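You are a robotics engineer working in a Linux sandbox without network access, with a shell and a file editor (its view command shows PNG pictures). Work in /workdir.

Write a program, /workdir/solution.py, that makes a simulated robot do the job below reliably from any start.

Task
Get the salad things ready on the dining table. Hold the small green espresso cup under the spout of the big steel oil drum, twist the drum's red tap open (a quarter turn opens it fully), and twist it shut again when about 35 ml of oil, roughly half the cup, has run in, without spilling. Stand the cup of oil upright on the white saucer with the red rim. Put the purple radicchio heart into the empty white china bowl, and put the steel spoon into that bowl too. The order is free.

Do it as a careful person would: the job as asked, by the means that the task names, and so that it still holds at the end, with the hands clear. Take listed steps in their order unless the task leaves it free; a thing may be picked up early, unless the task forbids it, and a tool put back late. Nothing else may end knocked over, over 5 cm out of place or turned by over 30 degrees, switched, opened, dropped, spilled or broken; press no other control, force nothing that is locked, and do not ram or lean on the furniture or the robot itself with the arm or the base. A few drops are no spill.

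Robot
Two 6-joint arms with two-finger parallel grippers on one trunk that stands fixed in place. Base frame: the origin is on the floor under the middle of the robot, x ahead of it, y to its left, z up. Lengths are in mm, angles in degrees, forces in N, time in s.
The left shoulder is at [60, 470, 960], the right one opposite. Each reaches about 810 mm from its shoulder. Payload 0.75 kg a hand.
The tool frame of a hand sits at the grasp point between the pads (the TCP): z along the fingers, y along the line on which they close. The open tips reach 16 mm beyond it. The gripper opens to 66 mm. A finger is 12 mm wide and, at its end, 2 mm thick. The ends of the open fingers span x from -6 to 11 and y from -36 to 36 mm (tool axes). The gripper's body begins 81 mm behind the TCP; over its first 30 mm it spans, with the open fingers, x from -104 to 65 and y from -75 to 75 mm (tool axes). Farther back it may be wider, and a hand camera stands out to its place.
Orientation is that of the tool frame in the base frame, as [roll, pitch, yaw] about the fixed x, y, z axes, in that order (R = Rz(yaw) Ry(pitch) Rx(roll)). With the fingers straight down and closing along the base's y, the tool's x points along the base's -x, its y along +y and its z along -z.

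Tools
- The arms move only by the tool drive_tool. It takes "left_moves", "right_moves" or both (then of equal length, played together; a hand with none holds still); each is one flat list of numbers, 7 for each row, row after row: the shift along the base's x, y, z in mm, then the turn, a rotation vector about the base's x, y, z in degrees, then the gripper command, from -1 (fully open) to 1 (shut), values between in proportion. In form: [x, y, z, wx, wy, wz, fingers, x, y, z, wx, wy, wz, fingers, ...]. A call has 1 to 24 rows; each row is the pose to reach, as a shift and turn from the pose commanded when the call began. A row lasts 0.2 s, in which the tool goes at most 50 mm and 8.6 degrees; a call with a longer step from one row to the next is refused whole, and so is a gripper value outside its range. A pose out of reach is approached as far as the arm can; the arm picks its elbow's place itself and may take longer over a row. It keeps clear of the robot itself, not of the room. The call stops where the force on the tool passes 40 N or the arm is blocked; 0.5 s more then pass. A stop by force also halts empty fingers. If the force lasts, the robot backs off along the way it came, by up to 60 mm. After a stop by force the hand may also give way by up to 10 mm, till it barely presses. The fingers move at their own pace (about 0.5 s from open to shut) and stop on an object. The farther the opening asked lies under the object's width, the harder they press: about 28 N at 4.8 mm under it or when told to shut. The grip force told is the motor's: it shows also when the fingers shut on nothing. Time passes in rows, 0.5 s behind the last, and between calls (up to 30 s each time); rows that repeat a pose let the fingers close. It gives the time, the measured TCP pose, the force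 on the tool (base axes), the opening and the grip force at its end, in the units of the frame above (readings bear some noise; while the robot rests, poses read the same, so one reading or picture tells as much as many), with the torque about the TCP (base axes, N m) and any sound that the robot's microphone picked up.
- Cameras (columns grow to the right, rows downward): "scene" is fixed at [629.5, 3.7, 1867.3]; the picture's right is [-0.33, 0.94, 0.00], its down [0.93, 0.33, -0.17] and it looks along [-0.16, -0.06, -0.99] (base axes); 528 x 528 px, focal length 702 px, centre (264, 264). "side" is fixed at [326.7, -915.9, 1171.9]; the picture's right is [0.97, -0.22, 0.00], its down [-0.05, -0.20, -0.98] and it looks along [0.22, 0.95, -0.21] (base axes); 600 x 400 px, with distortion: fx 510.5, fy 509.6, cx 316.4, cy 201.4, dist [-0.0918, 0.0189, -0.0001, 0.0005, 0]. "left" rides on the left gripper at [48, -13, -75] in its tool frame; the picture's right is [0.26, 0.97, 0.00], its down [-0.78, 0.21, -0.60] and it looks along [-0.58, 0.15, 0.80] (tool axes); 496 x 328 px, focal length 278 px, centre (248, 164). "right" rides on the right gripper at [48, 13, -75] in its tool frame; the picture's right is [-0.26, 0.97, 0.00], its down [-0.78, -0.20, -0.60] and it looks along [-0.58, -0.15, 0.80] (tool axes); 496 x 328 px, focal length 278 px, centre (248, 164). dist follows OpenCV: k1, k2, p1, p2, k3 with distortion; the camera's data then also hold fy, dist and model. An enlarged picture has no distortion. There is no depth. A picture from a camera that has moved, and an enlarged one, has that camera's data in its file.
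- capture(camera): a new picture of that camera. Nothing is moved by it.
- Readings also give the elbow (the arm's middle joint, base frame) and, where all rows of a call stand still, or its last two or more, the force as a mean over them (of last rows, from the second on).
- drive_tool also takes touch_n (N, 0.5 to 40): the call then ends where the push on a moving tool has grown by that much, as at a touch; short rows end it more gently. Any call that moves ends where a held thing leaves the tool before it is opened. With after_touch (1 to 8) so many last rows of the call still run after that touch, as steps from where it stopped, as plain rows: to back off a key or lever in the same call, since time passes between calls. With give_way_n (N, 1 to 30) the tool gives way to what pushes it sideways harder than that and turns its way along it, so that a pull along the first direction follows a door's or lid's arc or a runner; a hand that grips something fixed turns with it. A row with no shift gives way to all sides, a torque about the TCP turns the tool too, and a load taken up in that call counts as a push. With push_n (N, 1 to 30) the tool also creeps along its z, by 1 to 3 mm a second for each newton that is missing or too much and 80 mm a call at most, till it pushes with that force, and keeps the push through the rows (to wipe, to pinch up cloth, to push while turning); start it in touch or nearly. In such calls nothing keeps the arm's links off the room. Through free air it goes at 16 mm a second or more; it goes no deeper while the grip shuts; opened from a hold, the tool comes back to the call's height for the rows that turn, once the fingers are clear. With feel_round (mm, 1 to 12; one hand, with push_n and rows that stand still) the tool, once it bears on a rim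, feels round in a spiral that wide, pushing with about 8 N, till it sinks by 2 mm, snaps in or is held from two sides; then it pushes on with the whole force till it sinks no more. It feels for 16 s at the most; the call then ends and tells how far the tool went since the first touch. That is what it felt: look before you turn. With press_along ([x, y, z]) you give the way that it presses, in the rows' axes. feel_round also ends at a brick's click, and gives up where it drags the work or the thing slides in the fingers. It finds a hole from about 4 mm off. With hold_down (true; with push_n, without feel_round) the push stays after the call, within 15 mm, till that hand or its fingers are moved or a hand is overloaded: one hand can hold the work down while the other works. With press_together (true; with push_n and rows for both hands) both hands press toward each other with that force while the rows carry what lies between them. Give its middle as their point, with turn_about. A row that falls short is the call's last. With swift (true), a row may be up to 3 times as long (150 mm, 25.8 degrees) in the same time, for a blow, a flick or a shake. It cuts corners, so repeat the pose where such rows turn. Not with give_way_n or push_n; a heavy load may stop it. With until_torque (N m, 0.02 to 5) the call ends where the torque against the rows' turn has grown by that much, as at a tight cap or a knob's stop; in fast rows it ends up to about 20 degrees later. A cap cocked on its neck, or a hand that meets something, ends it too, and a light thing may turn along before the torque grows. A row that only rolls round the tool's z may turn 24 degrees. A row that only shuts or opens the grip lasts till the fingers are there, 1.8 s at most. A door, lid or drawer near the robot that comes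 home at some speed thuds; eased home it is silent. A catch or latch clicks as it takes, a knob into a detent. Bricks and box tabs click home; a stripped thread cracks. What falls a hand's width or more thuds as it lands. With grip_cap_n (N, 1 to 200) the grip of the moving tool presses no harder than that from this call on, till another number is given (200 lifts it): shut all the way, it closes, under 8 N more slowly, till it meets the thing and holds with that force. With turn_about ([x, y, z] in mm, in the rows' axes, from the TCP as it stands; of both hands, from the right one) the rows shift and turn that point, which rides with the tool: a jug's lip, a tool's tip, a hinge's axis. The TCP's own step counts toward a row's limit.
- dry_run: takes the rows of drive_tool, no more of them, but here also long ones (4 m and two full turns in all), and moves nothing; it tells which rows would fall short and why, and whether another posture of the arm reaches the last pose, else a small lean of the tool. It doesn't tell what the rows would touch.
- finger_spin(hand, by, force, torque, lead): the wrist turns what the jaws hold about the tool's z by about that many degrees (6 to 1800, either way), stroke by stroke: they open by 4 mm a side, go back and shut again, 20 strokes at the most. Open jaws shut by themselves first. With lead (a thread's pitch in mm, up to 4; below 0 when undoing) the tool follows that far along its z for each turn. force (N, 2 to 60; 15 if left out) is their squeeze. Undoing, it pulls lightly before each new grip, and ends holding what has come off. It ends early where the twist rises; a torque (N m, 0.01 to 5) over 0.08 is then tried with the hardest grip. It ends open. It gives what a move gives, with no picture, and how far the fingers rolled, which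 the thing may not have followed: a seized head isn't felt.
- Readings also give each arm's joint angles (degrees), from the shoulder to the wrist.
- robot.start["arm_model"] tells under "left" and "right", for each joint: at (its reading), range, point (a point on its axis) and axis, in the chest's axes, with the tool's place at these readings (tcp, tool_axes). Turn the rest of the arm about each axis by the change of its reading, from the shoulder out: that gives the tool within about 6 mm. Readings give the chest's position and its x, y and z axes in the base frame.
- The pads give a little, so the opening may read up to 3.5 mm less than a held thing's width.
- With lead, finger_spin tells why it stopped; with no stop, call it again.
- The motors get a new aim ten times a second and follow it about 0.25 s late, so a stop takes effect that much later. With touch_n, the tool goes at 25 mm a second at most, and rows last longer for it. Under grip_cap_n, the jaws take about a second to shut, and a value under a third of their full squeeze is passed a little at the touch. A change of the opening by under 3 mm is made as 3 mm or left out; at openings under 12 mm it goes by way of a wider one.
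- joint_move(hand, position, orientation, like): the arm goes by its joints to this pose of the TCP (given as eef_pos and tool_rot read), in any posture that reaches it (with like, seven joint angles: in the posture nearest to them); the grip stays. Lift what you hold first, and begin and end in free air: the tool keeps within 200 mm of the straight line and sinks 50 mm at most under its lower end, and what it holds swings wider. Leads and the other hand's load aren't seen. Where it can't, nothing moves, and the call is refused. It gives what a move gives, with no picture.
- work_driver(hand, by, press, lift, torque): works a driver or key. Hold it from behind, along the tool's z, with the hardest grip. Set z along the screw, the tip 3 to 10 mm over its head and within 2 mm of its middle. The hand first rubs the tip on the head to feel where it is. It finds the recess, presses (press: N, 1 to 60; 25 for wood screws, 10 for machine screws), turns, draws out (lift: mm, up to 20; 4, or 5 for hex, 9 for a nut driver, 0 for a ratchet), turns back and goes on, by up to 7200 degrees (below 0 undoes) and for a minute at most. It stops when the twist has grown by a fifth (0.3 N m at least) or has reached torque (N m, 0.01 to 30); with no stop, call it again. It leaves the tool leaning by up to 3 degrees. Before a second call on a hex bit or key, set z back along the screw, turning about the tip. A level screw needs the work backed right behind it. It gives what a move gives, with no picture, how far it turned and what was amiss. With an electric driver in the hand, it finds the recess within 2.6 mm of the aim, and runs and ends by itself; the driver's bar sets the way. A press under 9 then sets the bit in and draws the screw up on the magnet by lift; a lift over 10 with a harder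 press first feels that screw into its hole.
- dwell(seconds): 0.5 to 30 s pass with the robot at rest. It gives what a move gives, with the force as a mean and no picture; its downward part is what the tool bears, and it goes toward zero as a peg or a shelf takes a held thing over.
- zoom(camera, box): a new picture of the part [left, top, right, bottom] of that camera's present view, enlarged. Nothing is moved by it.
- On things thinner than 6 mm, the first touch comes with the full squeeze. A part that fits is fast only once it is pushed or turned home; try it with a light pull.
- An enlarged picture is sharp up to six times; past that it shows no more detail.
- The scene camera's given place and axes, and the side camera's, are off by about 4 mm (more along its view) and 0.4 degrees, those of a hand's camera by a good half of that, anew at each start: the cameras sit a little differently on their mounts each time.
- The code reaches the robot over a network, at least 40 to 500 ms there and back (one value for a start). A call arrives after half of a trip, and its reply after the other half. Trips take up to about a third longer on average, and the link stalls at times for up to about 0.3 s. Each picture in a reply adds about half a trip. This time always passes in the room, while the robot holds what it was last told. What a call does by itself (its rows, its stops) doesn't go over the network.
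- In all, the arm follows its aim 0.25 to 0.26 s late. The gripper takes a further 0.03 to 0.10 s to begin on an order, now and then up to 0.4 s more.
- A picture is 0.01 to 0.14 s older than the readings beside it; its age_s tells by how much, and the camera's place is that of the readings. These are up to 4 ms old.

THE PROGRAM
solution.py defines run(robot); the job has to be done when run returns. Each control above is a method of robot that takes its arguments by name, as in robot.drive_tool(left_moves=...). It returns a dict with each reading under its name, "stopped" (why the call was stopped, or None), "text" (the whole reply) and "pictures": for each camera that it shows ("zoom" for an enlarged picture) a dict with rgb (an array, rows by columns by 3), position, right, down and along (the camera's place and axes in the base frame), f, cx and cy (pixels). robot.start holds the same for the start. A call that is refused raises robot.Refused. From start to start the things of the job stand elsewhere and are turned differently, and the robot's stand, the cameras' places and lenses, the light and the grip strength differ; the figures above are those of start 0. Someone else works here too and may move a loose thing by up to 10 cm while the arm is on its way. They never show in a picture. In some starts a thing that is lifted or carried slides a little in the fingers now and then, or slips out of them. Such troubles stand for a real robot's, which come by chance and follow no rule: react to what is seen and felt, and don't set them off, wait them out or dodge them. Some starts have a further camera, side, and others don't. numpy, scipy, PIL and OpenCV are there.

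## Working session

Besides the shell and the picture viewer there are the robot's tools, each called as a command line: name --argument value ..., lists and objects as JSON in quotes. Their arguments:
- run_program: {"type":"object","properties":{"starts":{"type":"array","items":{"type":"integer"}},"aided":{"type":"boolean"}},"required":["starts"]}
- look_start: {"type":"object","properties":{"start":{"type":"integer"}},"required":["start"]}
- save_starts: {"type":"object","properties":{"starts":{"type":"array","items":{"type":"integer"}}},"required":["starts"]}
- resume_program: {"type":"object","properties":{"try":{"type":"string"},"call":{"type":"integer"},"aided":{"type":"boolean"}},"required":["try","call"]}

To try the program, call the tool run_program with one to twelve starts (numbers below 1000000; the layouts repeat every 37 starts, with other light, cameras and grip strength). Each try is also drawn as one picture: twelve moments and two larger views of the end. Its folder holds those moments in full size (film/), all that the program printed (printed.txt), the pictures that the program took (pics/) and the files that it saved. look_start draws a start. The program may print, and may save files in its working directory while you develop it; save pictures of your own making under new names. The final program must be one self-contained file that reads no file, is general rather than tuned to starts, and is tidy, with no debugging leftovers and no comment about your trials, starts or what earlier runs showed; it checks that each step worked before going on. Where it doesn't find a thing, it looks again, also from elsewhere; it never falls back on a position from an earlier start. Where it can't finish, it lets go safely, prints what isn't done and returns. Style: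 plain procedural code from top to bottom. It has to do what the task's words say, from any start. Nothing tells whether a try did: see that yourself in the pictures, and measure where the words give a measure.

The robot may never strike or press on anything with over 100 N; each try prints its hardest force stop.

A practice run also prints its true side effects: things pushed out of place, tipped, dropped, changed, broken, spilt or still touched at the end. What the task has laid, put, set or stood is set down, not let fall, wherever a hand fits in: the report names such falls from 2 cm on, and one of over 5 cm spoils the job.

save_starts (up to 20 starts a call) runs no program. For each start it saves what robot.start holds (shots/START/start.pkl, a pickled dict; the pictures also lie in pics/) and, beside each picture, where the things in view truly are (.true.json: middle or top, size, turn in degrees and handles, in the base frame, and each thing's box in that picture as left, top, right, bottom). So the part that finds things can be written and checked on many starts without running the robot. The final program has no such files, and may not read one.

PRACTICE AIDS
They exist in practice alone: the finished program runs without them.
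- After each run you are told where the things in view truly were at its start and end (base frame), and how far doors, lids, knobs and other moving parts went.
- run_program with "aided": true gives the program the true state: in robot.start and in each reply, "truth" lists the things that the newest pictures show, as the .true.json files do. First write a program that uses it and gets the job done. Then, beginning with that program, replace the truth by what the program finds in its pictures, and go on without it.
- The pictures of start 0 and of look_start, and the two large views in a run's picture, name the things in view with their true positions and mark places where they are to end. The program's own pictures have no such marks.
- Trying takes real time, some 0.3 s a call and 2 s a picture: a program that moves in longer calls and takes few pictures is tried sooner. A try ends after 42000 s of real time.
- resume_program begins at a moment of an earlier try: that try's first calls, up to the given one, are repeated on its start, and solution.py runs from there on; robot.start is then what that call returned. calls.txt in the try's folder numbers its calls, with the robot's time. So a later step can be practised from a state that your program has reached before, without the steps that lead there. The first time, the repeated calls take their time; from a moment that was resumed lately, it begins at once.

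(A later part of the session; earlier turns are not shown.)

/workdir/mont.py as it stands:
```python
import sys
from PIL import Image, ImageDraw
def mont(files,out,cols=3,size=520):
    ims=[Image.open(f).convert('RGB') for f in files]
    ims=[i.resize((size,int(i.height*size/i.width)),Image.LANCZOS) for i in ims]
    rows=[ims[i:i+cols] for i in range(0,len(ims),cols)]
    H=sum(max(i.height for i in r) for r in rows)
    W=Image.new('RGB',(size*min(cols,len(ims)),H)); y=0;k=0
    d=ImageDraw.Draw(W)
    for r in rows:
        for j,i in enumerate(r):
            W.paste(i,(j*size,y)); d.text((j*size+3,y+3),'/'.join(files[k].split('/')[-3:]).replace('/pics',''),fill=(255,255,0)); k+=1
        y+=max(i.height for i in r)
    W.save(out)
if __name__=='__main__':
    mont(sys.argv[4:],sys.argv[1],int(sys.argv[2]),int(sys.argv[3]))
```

```bash
cd /workdir && sed -n '/^\[66 /,/^\[110 /p' runs/033_start42/log.txt | cut -c1-200; echo; sed -n '/^\[77 /,/^\[90 /p' runs/033_start38/log.txt | cut -c1-200; python mont.py pics/m.png 4 380 runs/033_start63/o{160,202}*topcup.png runs/033_start42/o07[0-4]*cup.png runs/033_start42/film/0[5-7]*.png runs/033_start38/film/05*.png
```

```text
[66 107s] top lever [613.2  67.  904.  225. ] q0.98 true [ 608.   71.  904. -135.    0.] err [ 5.2 -4.   0. ]
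[67 107s] top cup [470.9 123.9 816.1  -0.4] q0.95 true [467.8 126.2 816.  135.    0. ] err [ 3.1 -2.3  0.1]
[69 116s]   l 28 at [393.  140.3 894.6] [-12.  30.  -0.] err [ 0.8 -0.5  2.5] rot 0.5 gap 66.0 q [ 61.  18. 123.  79. -42. -45.] F [-4. 11.  4.] sag [1.4 0.3] 
[70 117s]   l 5 at [413.5 135.9 853.1] [-12.  30.   0.] err [-0.7 -0.2 -0.1] rot 0.1 gap 66.0 q [ 58.  26. 120.  70. -42. -37.] F [-6.  9.  6.] sag [1.3 0.3] 
[71 117s] near cup [498.2 104.3 823.9 135.   -1.   -0.8] q0.57 true [467.8 126.2 816.  135.    0. ] err [ 30.4 -21.9   7.9]
[72 119s]   l 6 at [470.4 111.  847.6] [-12.  29.  -1.] err [-0.3  0.5 -1.3] rot 0.3 gap 66.0 q [ 53.  33. 108.  70. -37. -42.] F [-8.  9.  6.] sag [1.4 0.4] 
[73 119s] near cup [493.2 103.8 825.2 135.    0.7  -5.1] q0.59 true [476.6 128.7 816.  151.    0. ] err [ 16.6 -24.9   9.2]
[74 121s]   l 7 at [489.4 103.5 839.7] [-11.  25.   2.] err [-0.6 -0.6  0.7] rot 0.2 gap 66.0 q [ 53.  38. 104.  66. -41. -40.] F [-7.  7.  6.] sag [1.4 0.4] 
[75 124s] grip cup True 49.5 bias [ 22.4 -20.5   9.8]
[76 127s]   l 8 at [490.8 104.4 867.3] [-11.  25.   2.] err [-0.5  0.6 -2.6] rot 0.4 gap 49.5 q [ 52.  34. 104.  70. -40. -46.] F [  7. -10. -12.] sag [1.5 0.3] 
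[77 131s]   l 20 at [577.6  84.8 868.4] [-37.  25.   2.] err [-1.  -0.  -1.4] rot 0.4 gap 49.5 q [ 37.  40.  91.   0. -16.  -2.] F [-14.   9.   4.] sag [1.5 0.4] 
[78 133s]   l 7 at [578.5  85.3 859.6] [-36.  26.   2.] err [ 0.9  0.5 -0.8] rot 0.5 gap 49.5 q [ 37.  41.  91.   1. -16.  -2.] F [-12.   9.   5.] sag [1.5 0.4] 
[79 135s]   l 5 at [577.6  84.8 854.2] [-37.  25.   2.] err [-0.   0.  -0.2] rot 0.3 gap 49.5 q [ 37.  42.  91.  -0. -18.  -2.] F [ 3. -3.  5.] sag [1.5 0.4] 
[80 137s]   l 5 at [577.   84.5 847.9] [-37.  25.   2.] err [-0.6 -0.3 -0.5] rot 0.4 gap 49.5 q [ 37.  43.  91.  -1. -18.  -1.] F [-10.   8.   6.] sag [1.5 0.4] 
[81 138s]   l 5 at [576.9  84.7 841.4] [-37.  26.   2.] err [-0.7 -0.1 -1. ] rot 0.4 gap 49.5 q [ 37.  43.  91.  -1. -19.  -1.] F [-9.  8.  6.] sag [1.5 0.4] 
[82 140s]   l 5 at [576.8  84.6 836.4] [-37.  25.   2.] err [-0.8 -0.2  0. ] rot 0.3 gap 49.5 q [ 37.  44.  91.  -1. -20.  -1.] F [-9.  7.  6.] sag [1.5 0.4] 
[83 142s]   l 6 at [578.8  82.9 836.5] [-37.  25.   2.] err [ 1.2 -1.9  6.1] rot 0.7 gap 49.5 q [ 37.  45.  90.  -1. -20.  -1.] F [-8.  7.  8.] sag [1.5 0.4] 
[84 143s]   l 2 at [579.1  82.9 836.7] [-37.  25.   2.] err [-0.  -0.5  0.6] rot 0.2 gap 49.5 q [ 37.  45.  90.  -0. -20.  -2.] F [-4.  3.  6.] sag [1.5 0.4] 
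[84 143s] touch True
[86 144s] top cup [573.  109.1 816.    0. ] q1.01 true [569.3 112.  816.  125.    1. ] err [ 3.7 -2.9  0. ]
[87 147s] grip cup True 49.3 bias [  7.7 -27.7   6.3]
[88 149s]   l 4 at [578.4  83.3 842.2] [-37.  25.   2.] err [-0.7  0.8 -4.1] rot 0.6 gap 49.3 q [ 37.  44.  90.  -1. -19.  -1.] F [ 14. -11. -12.] sag [1.6 0.4] 
[89 152s]   l 11 at [598.6  28.3 842.2] [-39.  25.   2.] err [12.4 16.4 -2.1] rot 2.1 gap 49.3 q [ 39.  51.  74.   1. -11.  -3.] F [-14.  20.   5.] sag [1.6 0.6] 
[90 154s]   l 7 at [599.   27.5 836.7] [-39.  25.   2.] err [ 0.4 -0.8  2.5] rot 0.0 gap 49.3 q [ 40.  52.  74.   2. -11.  -3.] F [-13.  10.   6.] sag [1.6 0.6] 
[91 156s]   l 7 at [600.2  26.6 836.6] [-39.  24.   2.] err [ 1.6 -1.7  8.4] rot 0.9 gap 49.3 q [ 39.  53.  74.   0. -12.  -2.] F [-4.  5.  9.] sag [1.6 0.6] 
[92 157s]   l 2 at [600.3  26.5 836.7] [-39.  24.   2.] err [ 0.5 -0.3  1.1] rot 0.2 gap 49.3 q [ 39.  53.  74.   0. -12.  -2.] F [-7.  5.  6.] sag [1.6 0.6] 
[92 157s] touch True
[93 158s]   l 2 at [601.8  25.9 838.4] [-39.  23.   2.] err [ 0.4  0.4 -0.8] rot 0.1 gap 49.3 q [ 39.  53.  73.   1. -12.  -2.] F [-14.  12.   6.] sag [1.6 0.6] 
[94 159s]   l 2 at [603.4  24.9 839.2] [-39.  23.   2.] err [ 0.9 -0.1 -1.1] rot 0.3 gap 49.3 q [ 39.  53.  73.   1. -12.  -2.] F [-9.  9.  5.] sag [1.6 0.4] 
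[95 162s]   swivel l [ 1.4  5.  10.4 16.7 23.3 29.6 35.  38.6 40.  40. ] -> 28.0 at [620.4  48.  837.9] gap 49.3 dq [-2.3, 0.0, 0.0, 0.0, -0.4, 0.2, 0.1] F [-10.   1.  -0.] tap 0.0 [608.0, 72.0, 902.0
[96 162s] top cup [617.   73.8 819.    0.9] q0.70 true [610.2  76.9 818.  124.    1. ] err [ 6.8 -3.1  1. ]
[96 162s] cup offset [-7.5 -2.1]
[97 164s]   swivel l [ -1.4  -5.  -10.4 -16.7 -23.3 -29.6 -35.  -38.6 -40.  -40. ] -> -29.2 at [602.7  24.7 838.2] gap 49.3 dq [2.5, 0.0, 0.0, -0.1, 1.5, 0.1, -1.4] F [-0.  5. -2.] tap 0.0 [607.0, 72.
[98 166s]   l 7 at [603.8  23.5 837. ] [-39.  23.   2.] err [ 1.1 -1.2  6.8] rot 0.7 gap 49.3 q [ 39.  54.  72.   0. -12.  -2.] F [-8.  6.  8.] sag [1.6 0.4] 
[99 169s]   l 9 at [605.1  21.9 837.2] [-39.  22.   2.] err [ 2.4 -2.8 13. ] rot 1.5 gap 49.3 q [ 39.  54.  72.   0. -13.  -2.] F [-10.  10.  11.] sag [1.6 0.4] 
[100 170s]   l 2 at [605.5  21.7 837.7] [-39.  22.   2.] err [ 0.3 -0.8  1. ] rot 0.3 gap 49.3 q [ 40.  54.  72.   1. -13.  -3.] F [-5.  6.  6.] sag [1.6 0.4] 
[100 170s] touch True
[102 174s]   l 7 at [572.9  47.8 878.4] [-39.  24.   1.] err [ -2.    1.7 -17.3] rot 1.9 gap 66.0 q [ 40.  42.  86.   1. -13.  -2.] F [ 16. -15. -17.] sag [1.6 0.4] 
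[103 175s] STOPPED drive_tool stopped in row 5 (left hand): the force on the tool passed its limit at 40 N (the readings are from after the stop); the commanded pose is now the measured one
[103 175s]   l 25 at [574.3  62.5 893.9] [-38.  26.   2.] err [ 204.1 -352.8 -166. ] rot 41.2 gap 66.0 q [ 38.  39.  87.   2. -10.  -4.] F [-6.  6. -0.] sag [1.6 0.4] STOP
[106 188s]   l 55 at [ 369.7  413.4 1060. ] [-10.  54.  -0.] err [-0.5 -1.9  0.1] rot 1.0 gap 66.0 q [ 10. -30. 126.   0.  49.  -0.] F [-1. -2.  4.] sag [1.3 0.7] 
[108 189s] top lever [611.5  64.3 904.  226.7] q0.97 true [ 607.    69.   904.  -134.3    0. ] err [ 4.5 -4.7  0. ]
[109 189s] top cup [601.8  49.7 816.    1. ] q0.42 true [595.7  53.6 817.  121.    0. ] err [ 6.1 -3.8 -1. ]
[110 189s] top cup [599.2  50.9 816.    1. ] q0.68 true [595.7  53.6 817.  121.    0. ] err [ 3.6 -2.6 -1. ]

[77 158s] grip cup True 53.7 bias [-2.2  4.3  3.7]
[78 161s]   l 8 at [461.8 136.4 864. ] [-14.  28.  -4.] err [ 0.1 -0.3  0.2] rot 0.3 gap 54.3 q [ 52.  28. 116.  63. -37. -33.] F [ 5. -8. -9.] sag [1.4 0.3] 
[79 166s]   l 18 at [548.8 116.1 861.1] [-36.  29.  -4.] err [-0.9 -1.1 -2.6] rot 0.4 gap 54.3 q [ 36.  35. 101.   1. -17.   3.] F [-11.   8.   4.] sag [1.5 0.3] 
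[80 168s]   l 7 at [549.3 116.4 853.1] [-36.  29.  -4.] err [0.5 0.3 0. ] rot 0.1 gap 54.3 q [ 36.  36. 101.   1. -18.   3.] F [-8.  5.  5.] sag [1.5 0.3] 
[81 170s]   l 6 at [550.6 115.4 852.7] [-36.  28.  -4.] err [ 1.8 -0.7  5.6] rot 0.9 gap 54.3 q [ 36.  36. 101.   1. -20.   3.] F [-1.  2.  8.] sag [1.5 0.3] 
[82 172s]   l 2 at [550.6 115.3 852.7] [-35.  28.  -4.] err [ 0.3 -0.1 -0.5] rot 0.2 gap 54.3 q [ 36.  36. 101.   2. -20.   2.] F [-2.  3.  5.] sag [1.5 0.3] 
[82 172s] touch True
[84 175s]   l 2 at [539.9 121.3 838.3] [-36.  30.  -4.] err [ 0.7 -0.3  0.6] rot 0.2 gap 65.9 q [ 36.  36. 103.   0. -20.   3.] F [ 2. -2.  3.] sag [1.5 0.2] 
[85 175s] top cup [554.8 106.8 816.   -0.8] q1.04 true [555.  100.4 816.  106.    1. ] err [-0.3  6.4  0. ]
[86 179s] STOPPED drive_tool stopped in row 2 (left hand): the held thing left the tool; the commanded pose is now the measured one
[86 179s] grip cup False 21.3 bias [-2.2  4.3  3.7]
[88 183s]   l 7 at [512.4 144.  897.4] [-36.  30.  -4.] err [1.  1.2 0. ] rot 0.3 gap 65.9 q [ 36.  24. 112.  -0. -15.   4.] F [11. -7. -8.] sag [1.5 0.2] 
[89 189s]   l 21 at [ 367.5  415.7 1064.4] [-10.  54.  -0.] err [-2.7  0.4  4.5] rot 1.3 gap 65.9 q [ 10. -31. 126.   0.  50.  -1.] F [10. -3.  2.] sag [0.9 0.5] 
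[91 190s] top lever [607.5  74.2 904.  225.1] q1.00 true [ 608.   71.  904. -135.    0.] err [-0.5  3.2 -0. ]
[92 190s] top cup [568.6  97.2 816.   -0.2] q0.99 true [569.8  91.4 816.  143.    1. ] err [-1.2  5.8  0. ]
[93 197s]   l 22 at [498.6 135.1 892.9] [-28.  30.  -0.] err [ 0.9 -0.2  0.8] rot 0.3 gap 65.9 q [ 41.  24. 113.  36. -20. -28.] F [-8.  8.  5.] sag [1.5 0.3] 
[94 199s]   l 5 at [515.3 124.5 852.2] [-29.  30.  -0.] err [-2.2 -0.1 -0.9] rot 0.3 gap 65.9 q [ 41.  32. 108.  29. -22. -21.] F [-9.  7.  7.] sag [1.4 0.6] 
[95 199s] near cup [570.4 103.2 820.1 147.   -2.    2.1] q0.75 true [569.8  91.4 816.  143.    1. ] err [ 0.6 11.9  4.1]
[96 202s]   l 4 at [546.9 116.3 845.6] [-30.  31.  -3.] err [ 0.  -1.  -0.3] rot 0.3 gap 65.9 q [ 38.  36. 100.  24. -17. -16.] F [-12.   7.   5.] sag [1.5 0.5] 
[97 202s] near cup [571.6 101.8 820.  147.   -2.5  -1. ] q0.74 true [569.8  91.4 816.  143.    1. ] err [ 1.8 10.4  4. ]
[98 205s]   l 8 at [571.2 102.7 834.7] [-29.  28.  -2.] err [ 1.6 -0.7  0.8] rot 0.2 gap 65.9 q [ 38.  42.  94.  25. -19. -18.] F [-10.   8.   7.] sag [1.5 0.5] 
[99 208s] grip cup True 53.2 bias [5.  3.6 5.2]
[100 211s]   l 8 at [572.6 101.2 864.6] [-29.  28.  -2.] err [ 0.8 -0.5 -0.6] rot 0.2 gap 53.2 q [ 38.  38.  93.  31. -16. -24.] F [ 12.  -8. -11.] sag [1.6 0.3] 
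[101 214s]   l 10 at [554.  114.9 864.6] [-36.  28.  -2.] err [-1.5 -1.  -0.6] rot 0.2 gap 53.2 q [ 36.  35. 100.   0. -18.   2.] F [ 11. -10.  -8.] sag [1.6 0.3] 
[102 216s]   l 7 at [553.4 114.7 855.6] [-36.  28.  -2.] err [-0.6 -0.2 -1. ] rot 0.2 gap 53.2 q [ 36.  36. 100.   1. -19.   1.] F [-10.   5.   5.] sag [1.6 0.3] 
[103 218s]   l 5 at [554.3 115.4 850.9] [-36.  28.  -2.] err [0.3 0.5 0.3] rot 0.1 gap 53.2 q [ 36.  37. 100.  -0. -19.   2.] F [-10.   6.   5.] sag [1.6 0.3] 
[104 220s]   l 6 at [554.4 114.8 844. ] [-36.  28.  -2.] err [ 0.4 -0.1 -0.6] rot 0.3 gap 53.2 q [ 36.  38. 100.   0. -20.   2.] F [-9.  8.  6.] sag [1.6 0.3] 
[105 222s]   l 5 at [554.3 114.5 838.9] [-36.  28.  -2.] err [ 0.3 -0.4  0.3] rot 0.3 gap 53.2 q [ 36.  39. 100.   0. -21.   2.] F [ 2. -3.  4.] sag [1.6 0.3] 
[106 224s]   l 6 at [554.4 114.2 835.1] [-36.  27.  -2.] err [ 0.4 -0.7  2.5] rot 0.6 gap 53.2 q [ 36.  39. 100.   0. -22.   2.] F [-5.  5.  7.] sag [1.6 0.3] 
[107 227s]   l 7 at [557.3 113.3 834.9] [-36.  26.  -1.] err [ 3.3 -1.6  8.3] rot 1.4 gap 53.2 q [ 36.  40. 100.  -0. -23.   2.] F [-10.   7.  10.] sag [1.6 0.3] 
[108 228s]   l 2 at [557.8 113.  835. ] [-36.  26.  -2.] err [ 0.3 -0.5 -0.1] rot 0.3 gap 53.2 q [ 36.  40.  99.  -1. -23.   2.] F [-8.  4.  7.] sag [1.6 0.3] 
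[108 228s] touch True
[110 230s] top cup [554.8 108.9 816.   -0.4] q0.99 true [557.  104.5 816.  137.    1. ] err [-2.3  4.4  0. ]
[111 234s] grip cup True 53.2 bias [5.3 3.5 3.8]
[112 236s]   l 4 at [559.  113.6 843.2] [-36.  27.  -2.] err [ 0.5 -0.  -0.6] rot 0.1 gap 53.2 q [ 36.  39.  99.  -1. -21.   2.] F [  9.  -8. -11.] sag [1.6 0.2] 
[113 239s]   l 11 at [578.3  51.5 840.2] [-39.  27.  -2.] err [ 0.   1.3 -1.6] rot 0.4 gap 53.2 q [ 39.  46.  84.  -0. -13.   2.] F [-13.  11.   4.] sag [1.6 0.2] 
[114 242s]   l 7 at [578.8  50.5 834.3] [-39.  27.  -2.] err [ 0.5 -1.   2.1] rot 0.3 gap 53.2 q [ 39.  47.  83.   1. -14.   1.] F [-10.  11.   7.] sag [1.6 0.2] 
[115 244s]   l 7 at [579.8  49.9 834. ] [-39.  26.  -2.] err [ 1.5 -1.6  7.8] rot 1.0 gap 53.2 q [ 39.  48.  83.   0. -15.   2.] F [-6.  3.  8.] sag [1.6 0.2] 
[116 245s]   l 2 at [579.9  49.8 834.3] [-39.  26.  -2.] err [-0.2 -0.7  0.4] rot 0.2 gap 53.2 q [ 39.  48.  83.  -0. -15.   2.] F [-2. -1.  4.] sag [1.6 0.2] 
[116 245s] touch True
[117 246s]   l 2 at [580.9  49.3 835.9] [-39.  26.  -2.] err [-1.   0.7 -1.8] rot 0.2 gap 53.2 q [ 39.  48.  83.  -0. -15.   2.] F [-13.  11.   6.] sag [1.6 0.4] 
[118 248s]   l 2 at [580.9  49.3 835.6] [-39.  26.  -2.] err [-0.8  0.6 -1.9] rot 0.3 gap 53.2 q [ 39.  48.  83.  -0. -15.   2.] F [-10.   8.   2.] sag [1.6 0.5] 
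[119 249s]   l 2 at [582.   48.3 837.4] [-39.  25.  -2.] err [-0.1 -0.1 -0.5] rot 0.1 gap 53.2 q [ 39.  48.  83.  -0. -15.   2.] F [-11.   8.   6.] sag [1.6 0.5] 
[120 252s]   swivel l [ 1.4  5.  10.4 16.7 23.3 29.6 35.  38.6 40.  40. ] -> 39.0 at [605.9  79.  838.2] gap 53.2 dq [-3.4, 0.0, 0.0, -0.1, -0.6, -0.1, 0.5] F [-1.  1. -1.] tap -0.0 [608.0, 71.0, 902.
[121 252s] top cup [603.4  73.9 819.   -0.2] q0.96 true [605.2  69.6 821.  138.    1. ] err [-1.8  4.3 -2. ]
[121 252s] cup offset [ 3.1 -2.7]
[121 252s] slant [18. 30.]
[124 263s]   r 33 at [ 401.3 -324.9 1164.1] [ 36.  20. 174.] err [-6.1 -0.4 12.2] rot 1.5 gap 65.9 q [ 10. -32. 125.  55.  30. 114.] F [ 4. -2. -3.] sag [0.9 0.2] 
[125 269s]   r 23 at [576.7 -16.5 961. ] [  63.   31. -180.] err [-0. -1. -8.] rot 1.2 gap 65.9 q [ 34.  41.  64.  54.  30. 114.] F [-15. -10.   2.] sag [1.1 0.4] 
[126 269s] top cup [604.2  74.1 819.   -0.3] q0.96 true [606.2  69.6 822.  138.    1. ] err [-1.9  4.4 -3. ]
[126 269s] cup offset [ 2.4 -2.2]
[127 272s]   r 6 at [581.9   7.4 948.5] [ 63.  31. 180.] err [ 1.7 -1.9 -5.5] rot 0.9 gap 55.1 q [ 36.  46.  58.  51.  30. 119.] F [-17. -14.   2.] sag [1.4 0.2] 
[128 272s] near lever [604.7  76.  896.9 227.5   2.4  -0.1] q1.00 true [ 608.   71.  904. -135.    0.] err [-3.3  5.  -7.1]
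[129 275s]   r 7 at [573.9  40.3 931.7] [ 63.  31. 180.] err [-1.  -1.6 -3.1] rot 1.0 gap 55.1 q [ 39.  51.  51.  46.  28. 125.] F [-18. -16.   3.] sag [1.4 0.3] 
[130 275s] near lever [606.7  76.2 897.8 228.4   2.9   0.7] q1.00 true [ 608.   71.  904. -135.    0.] err [-1.3  5.2 -6.2]
[131 277s]   r 3 at [577.   41.1 934. ] [  63.   30. -180.] err [-0.2 -0.7 -1.8] rot 0.4 gap 55.1 q [ 39.  52.  50.  47.  29. 124.] F [-2. -1.  4.] sag [1.4 0.4] 
[133 281s]   r 7 at [578.   39.9 923.7] [ 63.  30. 180.] err [ 0.6 -1.2 -2.3] rot 0.5 gap 5.9 q [ 39.  52.  51.  48.  28. 122.] F [5. 2. 4.] sag [1.4 0.4] 
[134 283s]   r 4 at [578.3  39.6 918.1] [ 63.  31. 180.] err [ 0.9 -1.5 -1.9] rot 0.7 gap 5.9 q [ 39.  53.  52.  49.  27. 121.] F [-2. -4.  5.] sag [1.4 0.4] 
[135 285s]   r 5 at [578.4  39.6 915.8] [ 62.  30. 180.] err [ 1.  -1.5  1.8] rot 0.6 gap 5.9 q [ 39.  53.  52.  50.  27. 121.] F [-6. -6.  7.] sag [1.4 0.4] 
[136 287s]   r 7 at [579.8  40.4 915.9] [ 62.  30. 179.] err [ 2.4 -0.7  7.9] rot 0.9 gap 5.9 q [ 39.  53.  52.  50.  26. 120.] F [-6. -5.  8.] sag [1.4 0.4] 
[137 289s]   r 2 at [580.5  40.5 916.7] [ 62.  30. 179.] err [ 1.1 -0.1  0.8] rot 0.1 gap 5.9 q [ 39.  53.  51.  50.  26. 121.] F [5. 2. 5.] sag [1.4 0.4] 
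[137 289s] touch True
[138 291s]   r 5 at [581.6  38.7 923.8] [ 61.  31. 179.] err [ 1.1 -1.8 -6.9] rot 0.9 gap 5.9 q [ 39.  53.  50.  46.  27. 124.] F [-1. -0. -8.] sag [1.4 0.4] 
[139 294s]   r 7 at [557.   10.9 926.4] [ 62.  30. 180.] err [ 0.9 -1.4 -2.8] rot 0.6 gap 38.6 q [ 38.  44.  67.  61.  24. 108.] F [19. 14. -6.] sag [1.5 0.5] 
[139 294s] felt [608.1  75.1 896.2 225.1   0.    0. ] scene [607.5  74.2 904.  225.1   0.    0. ] true [ 608.   71.  904. -135.    0.    0.]
[140 294s] top cup [604.4  74.1 819.   -1.1] q0.96 true [607.2  69.6 823.  138.    1. ] err [-2.8  4.5 -4. ]
[140 294s] cup offset [ 2.2 -2.1]
[141 296s]   r 6 at [557.6  11.2 903.6] [ 63.  30. 180.] err [ 1.5 -1.1  2.4] rot 0.6 gap 38.6 q [ 38.  46.  68.  67.  23. 101.] F [3. 1. 6.] sag [1.3 0.3] 
[142 298s]   r 2 at [556.4  10.  900. ] [ 63.  31. 180.] err [-0.4  0.1 -0.8] rot 0.3 gap 38.6 q [ 38.  46.  68.  66.  23. 102.] F [0. 2. 3.] sag [1.3 0.2] 
[143 300s]   r 8 at [578.8  40.4 896.6] [ 63.  31. 180.] err [ 1.5 -1.6 -4.6] rot 1.1 gap 38.6 q [ 39.  55.  51.  52.  26. 118.] F [-20. -15.   3.] sag [1.6 0.2] 
[144 302s]   r 2 at [580.7  40.7 899.9] [ 63.  31. 180.] err [ 0.8 -1.1 -1.8] rot 0.6 gap 38.6 q [ 39.  55.  51.  50.  26. 120.] F [-15. -13.   3.] sag [1.6 0.2] 
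[144 302s] straddle True
[145 303s]   swivel r [ 1.  11.5 19.  19. ] -> 8.1 at [574.7  46.6 900.4] gap 26.2 dq [0.7, 0.0, 0.0, -0.2, -1.2, 0.1, 1.3] F [ 1. -3.  0.] tap -0.0 [608.0, 72.0, 903.0]
[146 307s]   swivel r [  4.1 -17.8 -35.1 -35.1 -35.1 -35.1 -35.1 -35.1 -35.1 -35.1 -35.1 -13.5  10.1  27.1  27.1] -> 7.2 at [574.8  45.4 898.6] gap 26.2 dq [0.7, -0.1, 0.0, 0.3, -0.8, -0.2, 0.4] F [16
[147 309s]   swivel r [ 5.1 20.6 33.1 33.1] -> 8.7 at [573.5  46.3 897.2] gap 26.5 dq [0.8, -0.1, 0.0, 0.5, -1.1, -0.4, 0.8] F [ 4. -5. -3.] tap -0.0 [607.0, 72.0, 902.0]
[147 309s] twist 8 True
[148 310s]   swivel r [-4. -4. -4.] -> -3.0 at [573.7  41.6 888.3] gap 37.5 dq [-0.1, -0.1, 0.0, 1.3, -0.4, -0.6, 0.3] F [ 1.  1. -6.] tap 0.0 [608.0, 71.0, 902.0]
[149 313s]   r 8 at [555.8  10.8 899.2] [ 63.  31. 180.] err [-0.3 -1.5 -2. ] rot 0.8 gap 37.5 q [ 38.  46.  68.  68.  23. 100.] F [18. 14. -7.] sag [1.6 0.2] 
[150 316s]   r 10 at [584.4 -39.3 941.7] [ 71.  26. 180.] err [ 1.2 -1.1 -1.3] rot 0.7 gap 65.3 q [29. 44. 66. 74. 38. 88.] F [ 1.  2. -6.] sag [1.5 0.2] 
[151 316s] top lever [609.1  75.5 904.  225.1] q1.00 true [ 608.   71.  904. -135.    0.] err [ 1.1  4.5 -0. ]
[153 316s] near cup [600.1  71.6 828.    0.   -0.3  -2.5] q0.87 true [607.2  69.6 823.  138.    1. ] err [-7.1  1.9  5. ]
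[153 316s] OIL 15.2 [600.   71.4 828.1   0.   -0.3  -2.5] elev 46 {'name': 'espresso cup', 'centre': [599.0, 77.0, 823.0], 'size': [77.0, 55.0, 52.0], 'yaw': 138.0, 'tilt': 1, 'foot_top_z': [795.0, 85
[154 316s] top cup [604.4  74.2 819.   -1.1] q0.96 true [607.2  69.6 823.  138.    1. ] err [-2.8  4.6 -4. ]
[154 316s] cup offset [ 4.2 -2.5]
[155 323s]   r 13 at [558.1  11.5 899.1] [  63.   30. -180.] err [ 0.4 -2.  -2.1] rot 0.6 gap 38.6 q [ 38.  47.  67.  68.  23. 100.] F [-12. -10.   4.] sag [1.6 0.2] 
[156 324s]   r 2 at [558.2  11.6 899. ] [  63.   30. -180.] err [-0.9 -0.5 -2.4] rot 0.4 gap 38.6 q [ 38.  47.  67.  68.  23. 100.] F [-11.  -9.   2.] sag [1.6 0.3] 
[157 325s]   r 2 at [558.9  11.9 899.7] [ 63.  31. 180.] err [-0.4 -0.3 -1.2] rot 0.5 gap 38.6 q [ 38.  47.  67.  68.  23. 101.] F [-14.  -9.   2.] sag [1.6 0.4] 
[158 327s]   r 2 at [559.   11.6 899.3] [ 63.  31. 180.] err [-0.5 -0.2 -1.4] rot 0.4 gap 38.6 q [ 38.  47.  67.  67.  23. 101.] F [-12.  -8.   2.] sag [1.6 0.4] 
[159 328s]   r 2 at [560.2  11.7 900.7] [ 63.  31. 179.] err [ 0.2 -0.1 -0.5] rot 0.5 gap 38.6 q [ 38.  47.  66.  66.  23. 102.] F [-13.  -9.   3.] sag [1.6 0.3] 
[160 331s]   r 8 at [579.   43.4 901.8] [ 63.  30. 180.] err [0.1 0.2 0.6] rot 0.3 gap 38.6 q [ 39.  55.  51.  52.  26. 118.] F [-8. -5.  4.] sag [1.6 0.2] 
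[160 331s] straddle True
[161 332s]   swivel r [ 1.  11.5 19.  19. ] -> 5.8 at [574.3  46.8 898.5] gap 27.0 dq [0.6, 0.0, 0.0, 0.4, -1.0, -0.4, 0.9] F [ 2. -2. -2.] tap -0.0 [607.0, 72.0, 902.0]
[162 336s]   swivel r [  1.8 -21.1 -39.  -39.  -39.  -39.  -39.  -39.  -39.  -39.  -39.  -16.6   7.8  24.8  24.8] -> 7.6 at [571.3  46.3 893.3] gap 27.0 dq [0.7, -0.1, 0.0, 1.3, -0.3, -0.6, 0.2] F [ 1
[162 336s] twist 8 True
[163 338s]   swivel r [-4. -4. -4.] -> -2.7 at [573.   44.  891.9] gap 38.1 dq [-0.1, 0.0, 0.0, 0.2, -0.6, -0.2, 0.3] F [-1. -0. -2.] tap 0.0 [609.0, 71.0, 902.0]
[164 340s]   r 8 at [556.8  12.4 897.6] [ 63.  31. 180.] err [-0.9 -1.1 -3.6] rot 0.8 gap 38.1 q [ 38.  47.  68.  68.  23. 100.] F [18. 14. -8.] sag [1.6 0.4] 
[165 343s]   r 10 at [585.5 -37.7 945.2] [ 71.  25. 180.] err [ 0.7 -0.7  2.2] rot 0.4 gap 65.9 q [29. 44. 66. 74. 38. 89.] F [ 7.  4. -5.] sag [1.4 0.3] 
[166 343s] top lever [609.5  75.1 904.  225.6] q1.00 true [ 609.   71.  904. -135.    0.] err [ 0.5  4.1 -0. ]
[168 343s] near cup [600.3  71.5 827.9   0.   -0.8  -2.9] q0.87 true [607.2  69.6 822.  138.    1. ] err [-6.9  1.9  5.9]
[168 343s] OIL 26.7 [600.3  72.1 827.5   0.   -0.3  -3. ] elev 47 {'name': 'espresso cup', 'centre': [599.0, 77.0, 822.0], 'size': [77.0, 55.0, 52.0], 'yaw': 138.0, 'tilt': 1, 'foot_top_z': [795.0, 85
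[169 343s] top cup [604.5  74.4 819.   -0.6] q0.99 true [607.2  69.6 822.  138.    1. ] err [-2.7  4.7 -3. ]
[169 343s] cup offset [ 4.1 -3. ]
[170 350s]   r 13 at [556.4  12.  897.3] [  63.   31. -180.] err [-1.8 -1.2 -3.9] rot 0.9 gap 38.9 q [ 38.  47.  68.  68.  23. 101.] F [-9. -7.  5.] sag [1.4 0.3] 
[171 351s]   r 2 at [557.8  12.7 899. ] [ 63.  31. 180.] err [-0.5 -0.2 -1.7] rot 0.4 gap 38.9 q [ 38.  47.  67.  67.  23. 101.] F [-14. -10.   4.] sag [1.4 0.3] 
[172 352s]   r 2 at [559.   13.  900.8] [ 63.  31. 180.] err [-0.1  0.  -0. ] rot 0.3 gap 38.9 q [ 38.  47.  67.  66.  23. 102.] F [-16. -11.   4.] sag [1.4 0.2] 
[173 355s]   r 8 at [579.7  40.9 898.4] [  63.   31. -180.] err [ 0.4 -2.  -2.8] rot 1.1 gap 38.9 q [ 39.  55.  51.  51.  26. 120.] F [-19. -15.   3.] sag [1.5 0.2] 
[174 357s]   r 2 at [580.   41.1 898.8] [ 63.  31. 180.] err [-0.6 -0.6 -2.4] rot 0.4 gap 38.9 q [ 39.  55.  50.  50.  26. 120.] F [-19. -16.   5.] sag [1.5 0.2] 
[175 358s]   r 2 at [580.8  41.4 899.5] [ 63.  31. 179.] err [ 0.2 -0.3 -0.9] rot 0.3 gap 38.9 q [ 39.  55.  50.  50.  26. 120.] F [-19. -14.   2.] sag [1.5 0.3] 
[176 359s]   r 2 at [580.9  41.4 899.5] [ 63.  31. 179.] err [-0.2 -0.1 -1.3] rot 0.2 gap 38.9 q [ 39.  55.  50.  50.  26. 120.] F [-10.  -8.   3.] sag [1.5 0.4] 
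[177 361s]   r 2 at [581.   41.3 899.3] [ 63.  31. 179.] err [-0.5 -0.3 -2.3] rot 0.3 gap 38.9 q [ 39.  55.  50.  50.  26. 120.] F [-11.  -8.   2.] sag [1.5 0.5] 
[177 361s] straddle True
[178 362s]   swivel r [ 1.  11.5 19.  19. ] -> 8.0 at [575.2  46.5 898.5] gap 26.5 dq [0.7, 0.0, 0.0, 0.2, -0.2, -0.4, 0.0] F [ 5.  2. -2.] tap -0.0 [608.0, 72.0, 903.0]
[179 366s]   swivel r [  4.  -18.7 -36.5 -36.5 -36.5 -36.5 -36.5 -36.5 -14.3  10.   27.   27. ] -> 9.3 at [573.1  46.2 894. ] gap 26.7 dq [0.9, -0.1, 0.0, 0.8, -1.0, -0.5, 0.9] F [ 5. -4. -2.] tap -0.
[179 366s] twist 5 True
[180 367s]   swivel r [-4. -4. -4.] -> -2.8 at [573.6  42.9 889.1] gap 37.8 dq [-0.2, 0.0, 0.0, 0.8, 0.3, -0.2, -0.7] F [12.  9. -4.] tap 0.0 [609.0, 71.0, 902.0]
[181 370s]   r 8 at [558.7  12.2 899.7] [ 63.  30. 180.] err [ 0.5 -1.  -1.5] rot 0.4 gap 37.8 q [ 38.  47.  67.  68.  23. 100.] F [14. 10. -9.] sag [1.5 0.6] 
[182 373s]   r 10 at [586.7 -37.3 945.1] [ 71.  25. 180.] err [1.5 0.  2.1] rot 0.5 gap 65.6 q [29. 45. 65. 74. 39. 90.] F [-2.  0. -6.] sag [1.5 0.2] 
[183 373s] top lever [610.3  75.6 904.  225.8] q1.00 true [ 609.   71.  904. -135.    0.] err [ 1.3  4.6 -0. ]
[185 373s] near cup [600.3  70.8 827.4   0.   -1.3  -3.1] q0.86 true [607.2  69.6 822.  138.    2. ] err [-6.9  1.1  5.4]
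[185 373s] OIL 35.1 [600.3  71.  827.5   0.   -0.8  -3.4] elev 46 {'name': 'espresso cup', 'centre': [599.0, 77.0, 822.0], 'size': [77.0, 55.0, 52.0], 'yaw': 138.0, 'tilt': 2, 'foot_top_z': [795.0, 85
[186 378s]   r 8 at [ 571.2  -81.9 1019.3] [ 71.  26. 180.] err [ 0.3  0.8 -1.9] rot 0.8 gap 65.6 q [26. 32. 72. 67. 43. 96.] F [17. 10. -3.] sag [1.5 0.2] 
[189 388s]   r 29 at [ 367.6 -417.7 1068.1] [10. 53. -0.] err [-2.6 -2.4  8.2] rot 1.5 gap 65.6 q [  9. -32. 125.   0.  50.  -1.] F [12.  0.  5.] sag [0.9 0.2] 
[191 391s]   l 7 at [607.7  77.8 834.3] [-36.  25.  -2.] err [ 0.5 -1.2  2.5] rot 0.1 gap 53.2 q [ 36.  49.  82.  -0. -16.   2.] F [-12.   8.   6.] sag [1.6 0.5] 
[192 394s]   l 7 at [608.6  77.4 833.4] [-36.  24.  -2.] err [ 1.4 -1.6  7.6] rot 1.1 gap 53.2 q [ 36.  49.  82.  -1. -17.   3.] F [-4.  1.  7.] sag [1.6 0.5] 
[193 395s]   l 2 at [608.7  77.4 833.4] [-36.  24.  -2.] err [-0.   0.1 -0.3] rot 0.1 gap 53.2 q [ 36.  49.  82.  -1. -17.   3.] F [-8.  6.  5.] sag [1.6 0.5] 
[193 395s] touch True
[194 396s]   l 2 at [611.5  76.1 834.8] [-36.  23.  -2.] err [ 1.   0.4 -2.5] rot 0.2 gap 53.2 q [ 35.  50.  81.  -2. -17.   3.] F [-13.  10.   6.] sag [1.6 0.3] 
[195 398s]   l 2 at [612.2  76.  835.5] [-36.  23.  -1.] err [-0.5  0.6 -1.2] rot 0.3 gap 53.2 q [ 35.  50.  81.  -1. -17.   2.] F [-10.   8.   4.] sag [1.6 0.4] 
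[196 399s]   l 2 at [612.5  75.8 835.9] [-36.  23.  -1.] err [-0.5  0.3 -1. ] rot 0.2 gap 53.2 q [ 35.  50.  81.  -1. -17.   2.] F [-11.   9.   3.] sag [1.6 0.4] 
[197 402s]   swivel l [ -1.4  -5.  -10.4 -16.7 -23.3 -29.6 -35.  -38.6 -40.  -40. ] -> -35.9 at [591.1  47.1 835.7] gap 53.2 dq [2.9, 0.0, 0.0, 0.0, -1.1, 0.1, 1.3] F [-5.  5. -1.] tap 0.0 [610.0, 71.
[198 402s] top saucer [354.8  51.7 803.2   0.1] q1.00 true [354.  48. 803.  89.   0.] err [0.8 3.7 0.2]
[199 405s]   l 8 at [587.6  49.7 839.4] [-39.  26.  -2.] err [ -3.5   2.6 -24.3] rot 2.5 gap 53.2 q [ 38.  48.  81.  -3. -13.   5.] F [ 17. -14. -20.] sag [2.1 0.4] 
[201 413s]   l 31 at [361.2  54.6 875.1] [-54.  26.  -2.] err [ 2.2 -2.2  9.1] rot 1.1 gap 53.2 q [ 54.  23. 124.   0. -32.   1.] F [  7. -10. -10.] sag [1.6 0.2] 
[202 413s] top saucer [354.8  50.7 803.2   0.4] q0.96 true [354.  48. 803.  89.   0.] err [0.8 2.7 0.2]
[203 413s] top cup [352.9  52.9 848.2   0.5] q0.97 true [356.5  47.5 858.  120.    2. ] err [-3.6  5.5 -9.8]
[204 417s]   l 7 at [360.1  55.1 867.7] [-54.  26.  -2.] err [-1.1  0.5  0.6] rot 0.4 gap 53.2 q [ 54.  24. 125.  -0. -32.   2.] F [-2.  3.  5.] sag [1.6 0.2] 
[205 420s]   l 6 at [360.6  54.4 861.7] [-54.  25.  -1.] err [-0.6 -0.2  0.6] rot 0.3 gap 53.2 q [ 54.  25. 125.  -0. -34.   2.] F [-5.  8.  5.] sag [1.6 0.2] 
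[206 422s]   l 6 at [360.8  54.7 855.7] [-54.  25.  -1.] err [-0.4  0.1  0.6] rot 0.2 gap 53.2 q [ 54.  26. 125.   0. -35.   1.] F [-6.  7.  6.] sag [1.6 0.2] 
[207 424s]   l 6 at [360.5  54.9 850.2] [-54.  26.  -2.] err [-0.7  0.3  1.1] rot 0.4 gap 53.2 q [ 54.  27. 124.  -1. -36.   2.] F [-4.  8.  6.] sag [1.6 0.2] 
[208 426s]   l 6 at [361.2  55.2 845.2] [-54.  26.  -1.] err [0.  0.6 2.1] rot 0.3 gap 53.2 q [ 54.  28. 124.  -0. -37.   1.] F [-3.  6.  6.] sag [1.6 0.2] 
[209 428s]   l 7 at [361.4  53.4 842.3] [-54.  25.  -2.] err [ 0.2 -1.2  5.2] rot 0.5 gap 53.2 q [ 54.  29. 124.   0. -38.   2.] F [-6.  8.  8.] sag [1.6 0.2] 
[210 431s]   l 8 at [363.   51.2 841.7] [-54.  24.  -2.] err [ 1.8 -3.4 10.6] rot 1.7 gap 53.2 q [ 54.  30. 124.   0. -40.   1.] F [-3.  7. 11.] sag [1.6 0.2] 
[211 432s]   l 2 at [363.2  51.1 841.8] [-54.  24.  -2.] err [-0.  -0.4  0.1] rot 0.1 gap 53.2 q [ 54.  30. 124.   0. -40.   1.] F [-4.  5.  1.] sag [1.6 0.2] 
[211 432s] touch True
[213 436s]   l 7 at [341.2  81.7 908.8] [-54.  23.  -1.] err [ 0.4 -0.2  8.5] rot 0.6 gap 65.9 q [ 54.  14. 132.   1. -33.   1.] F [  7.  -8. -10.] sag [1.6 0.2] 
[215 443s]   l 25 at [ 367.3  417.1 1068.6] [-10.  53.   0.] err [-2.9  1.8  8.7] rot 1.8 gap 65.9 q [ 10. -32. 125.   0.  50.  -1.] F [ 3. -2. -7.] sag [0.9 0.3] 
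[217 444s] top saucer [354.8  51.3 803.3  -0.1] q1.00 true [354.  48. 803.  89.   0.] err [0.8 3.3 0.3]
[218 444s] top cup [357.1  48.1 824.3   0.5] q0.93 true [358.5  43.5 824.  120.    0. ] err [-1.4  4.6  0.3]
[218 444s] on saucer True [357.1  48.1 824.3 114.    0.    0. ] {'name': 'espresso cup', 'centre': [353.0, 53.0, 824.0], 'size': [77.0, 55.0, 52.0], 'yaw': 120.0, 'tilt': 0, 'foot_top_z': [798.0, 850.
[218 444s] end
```

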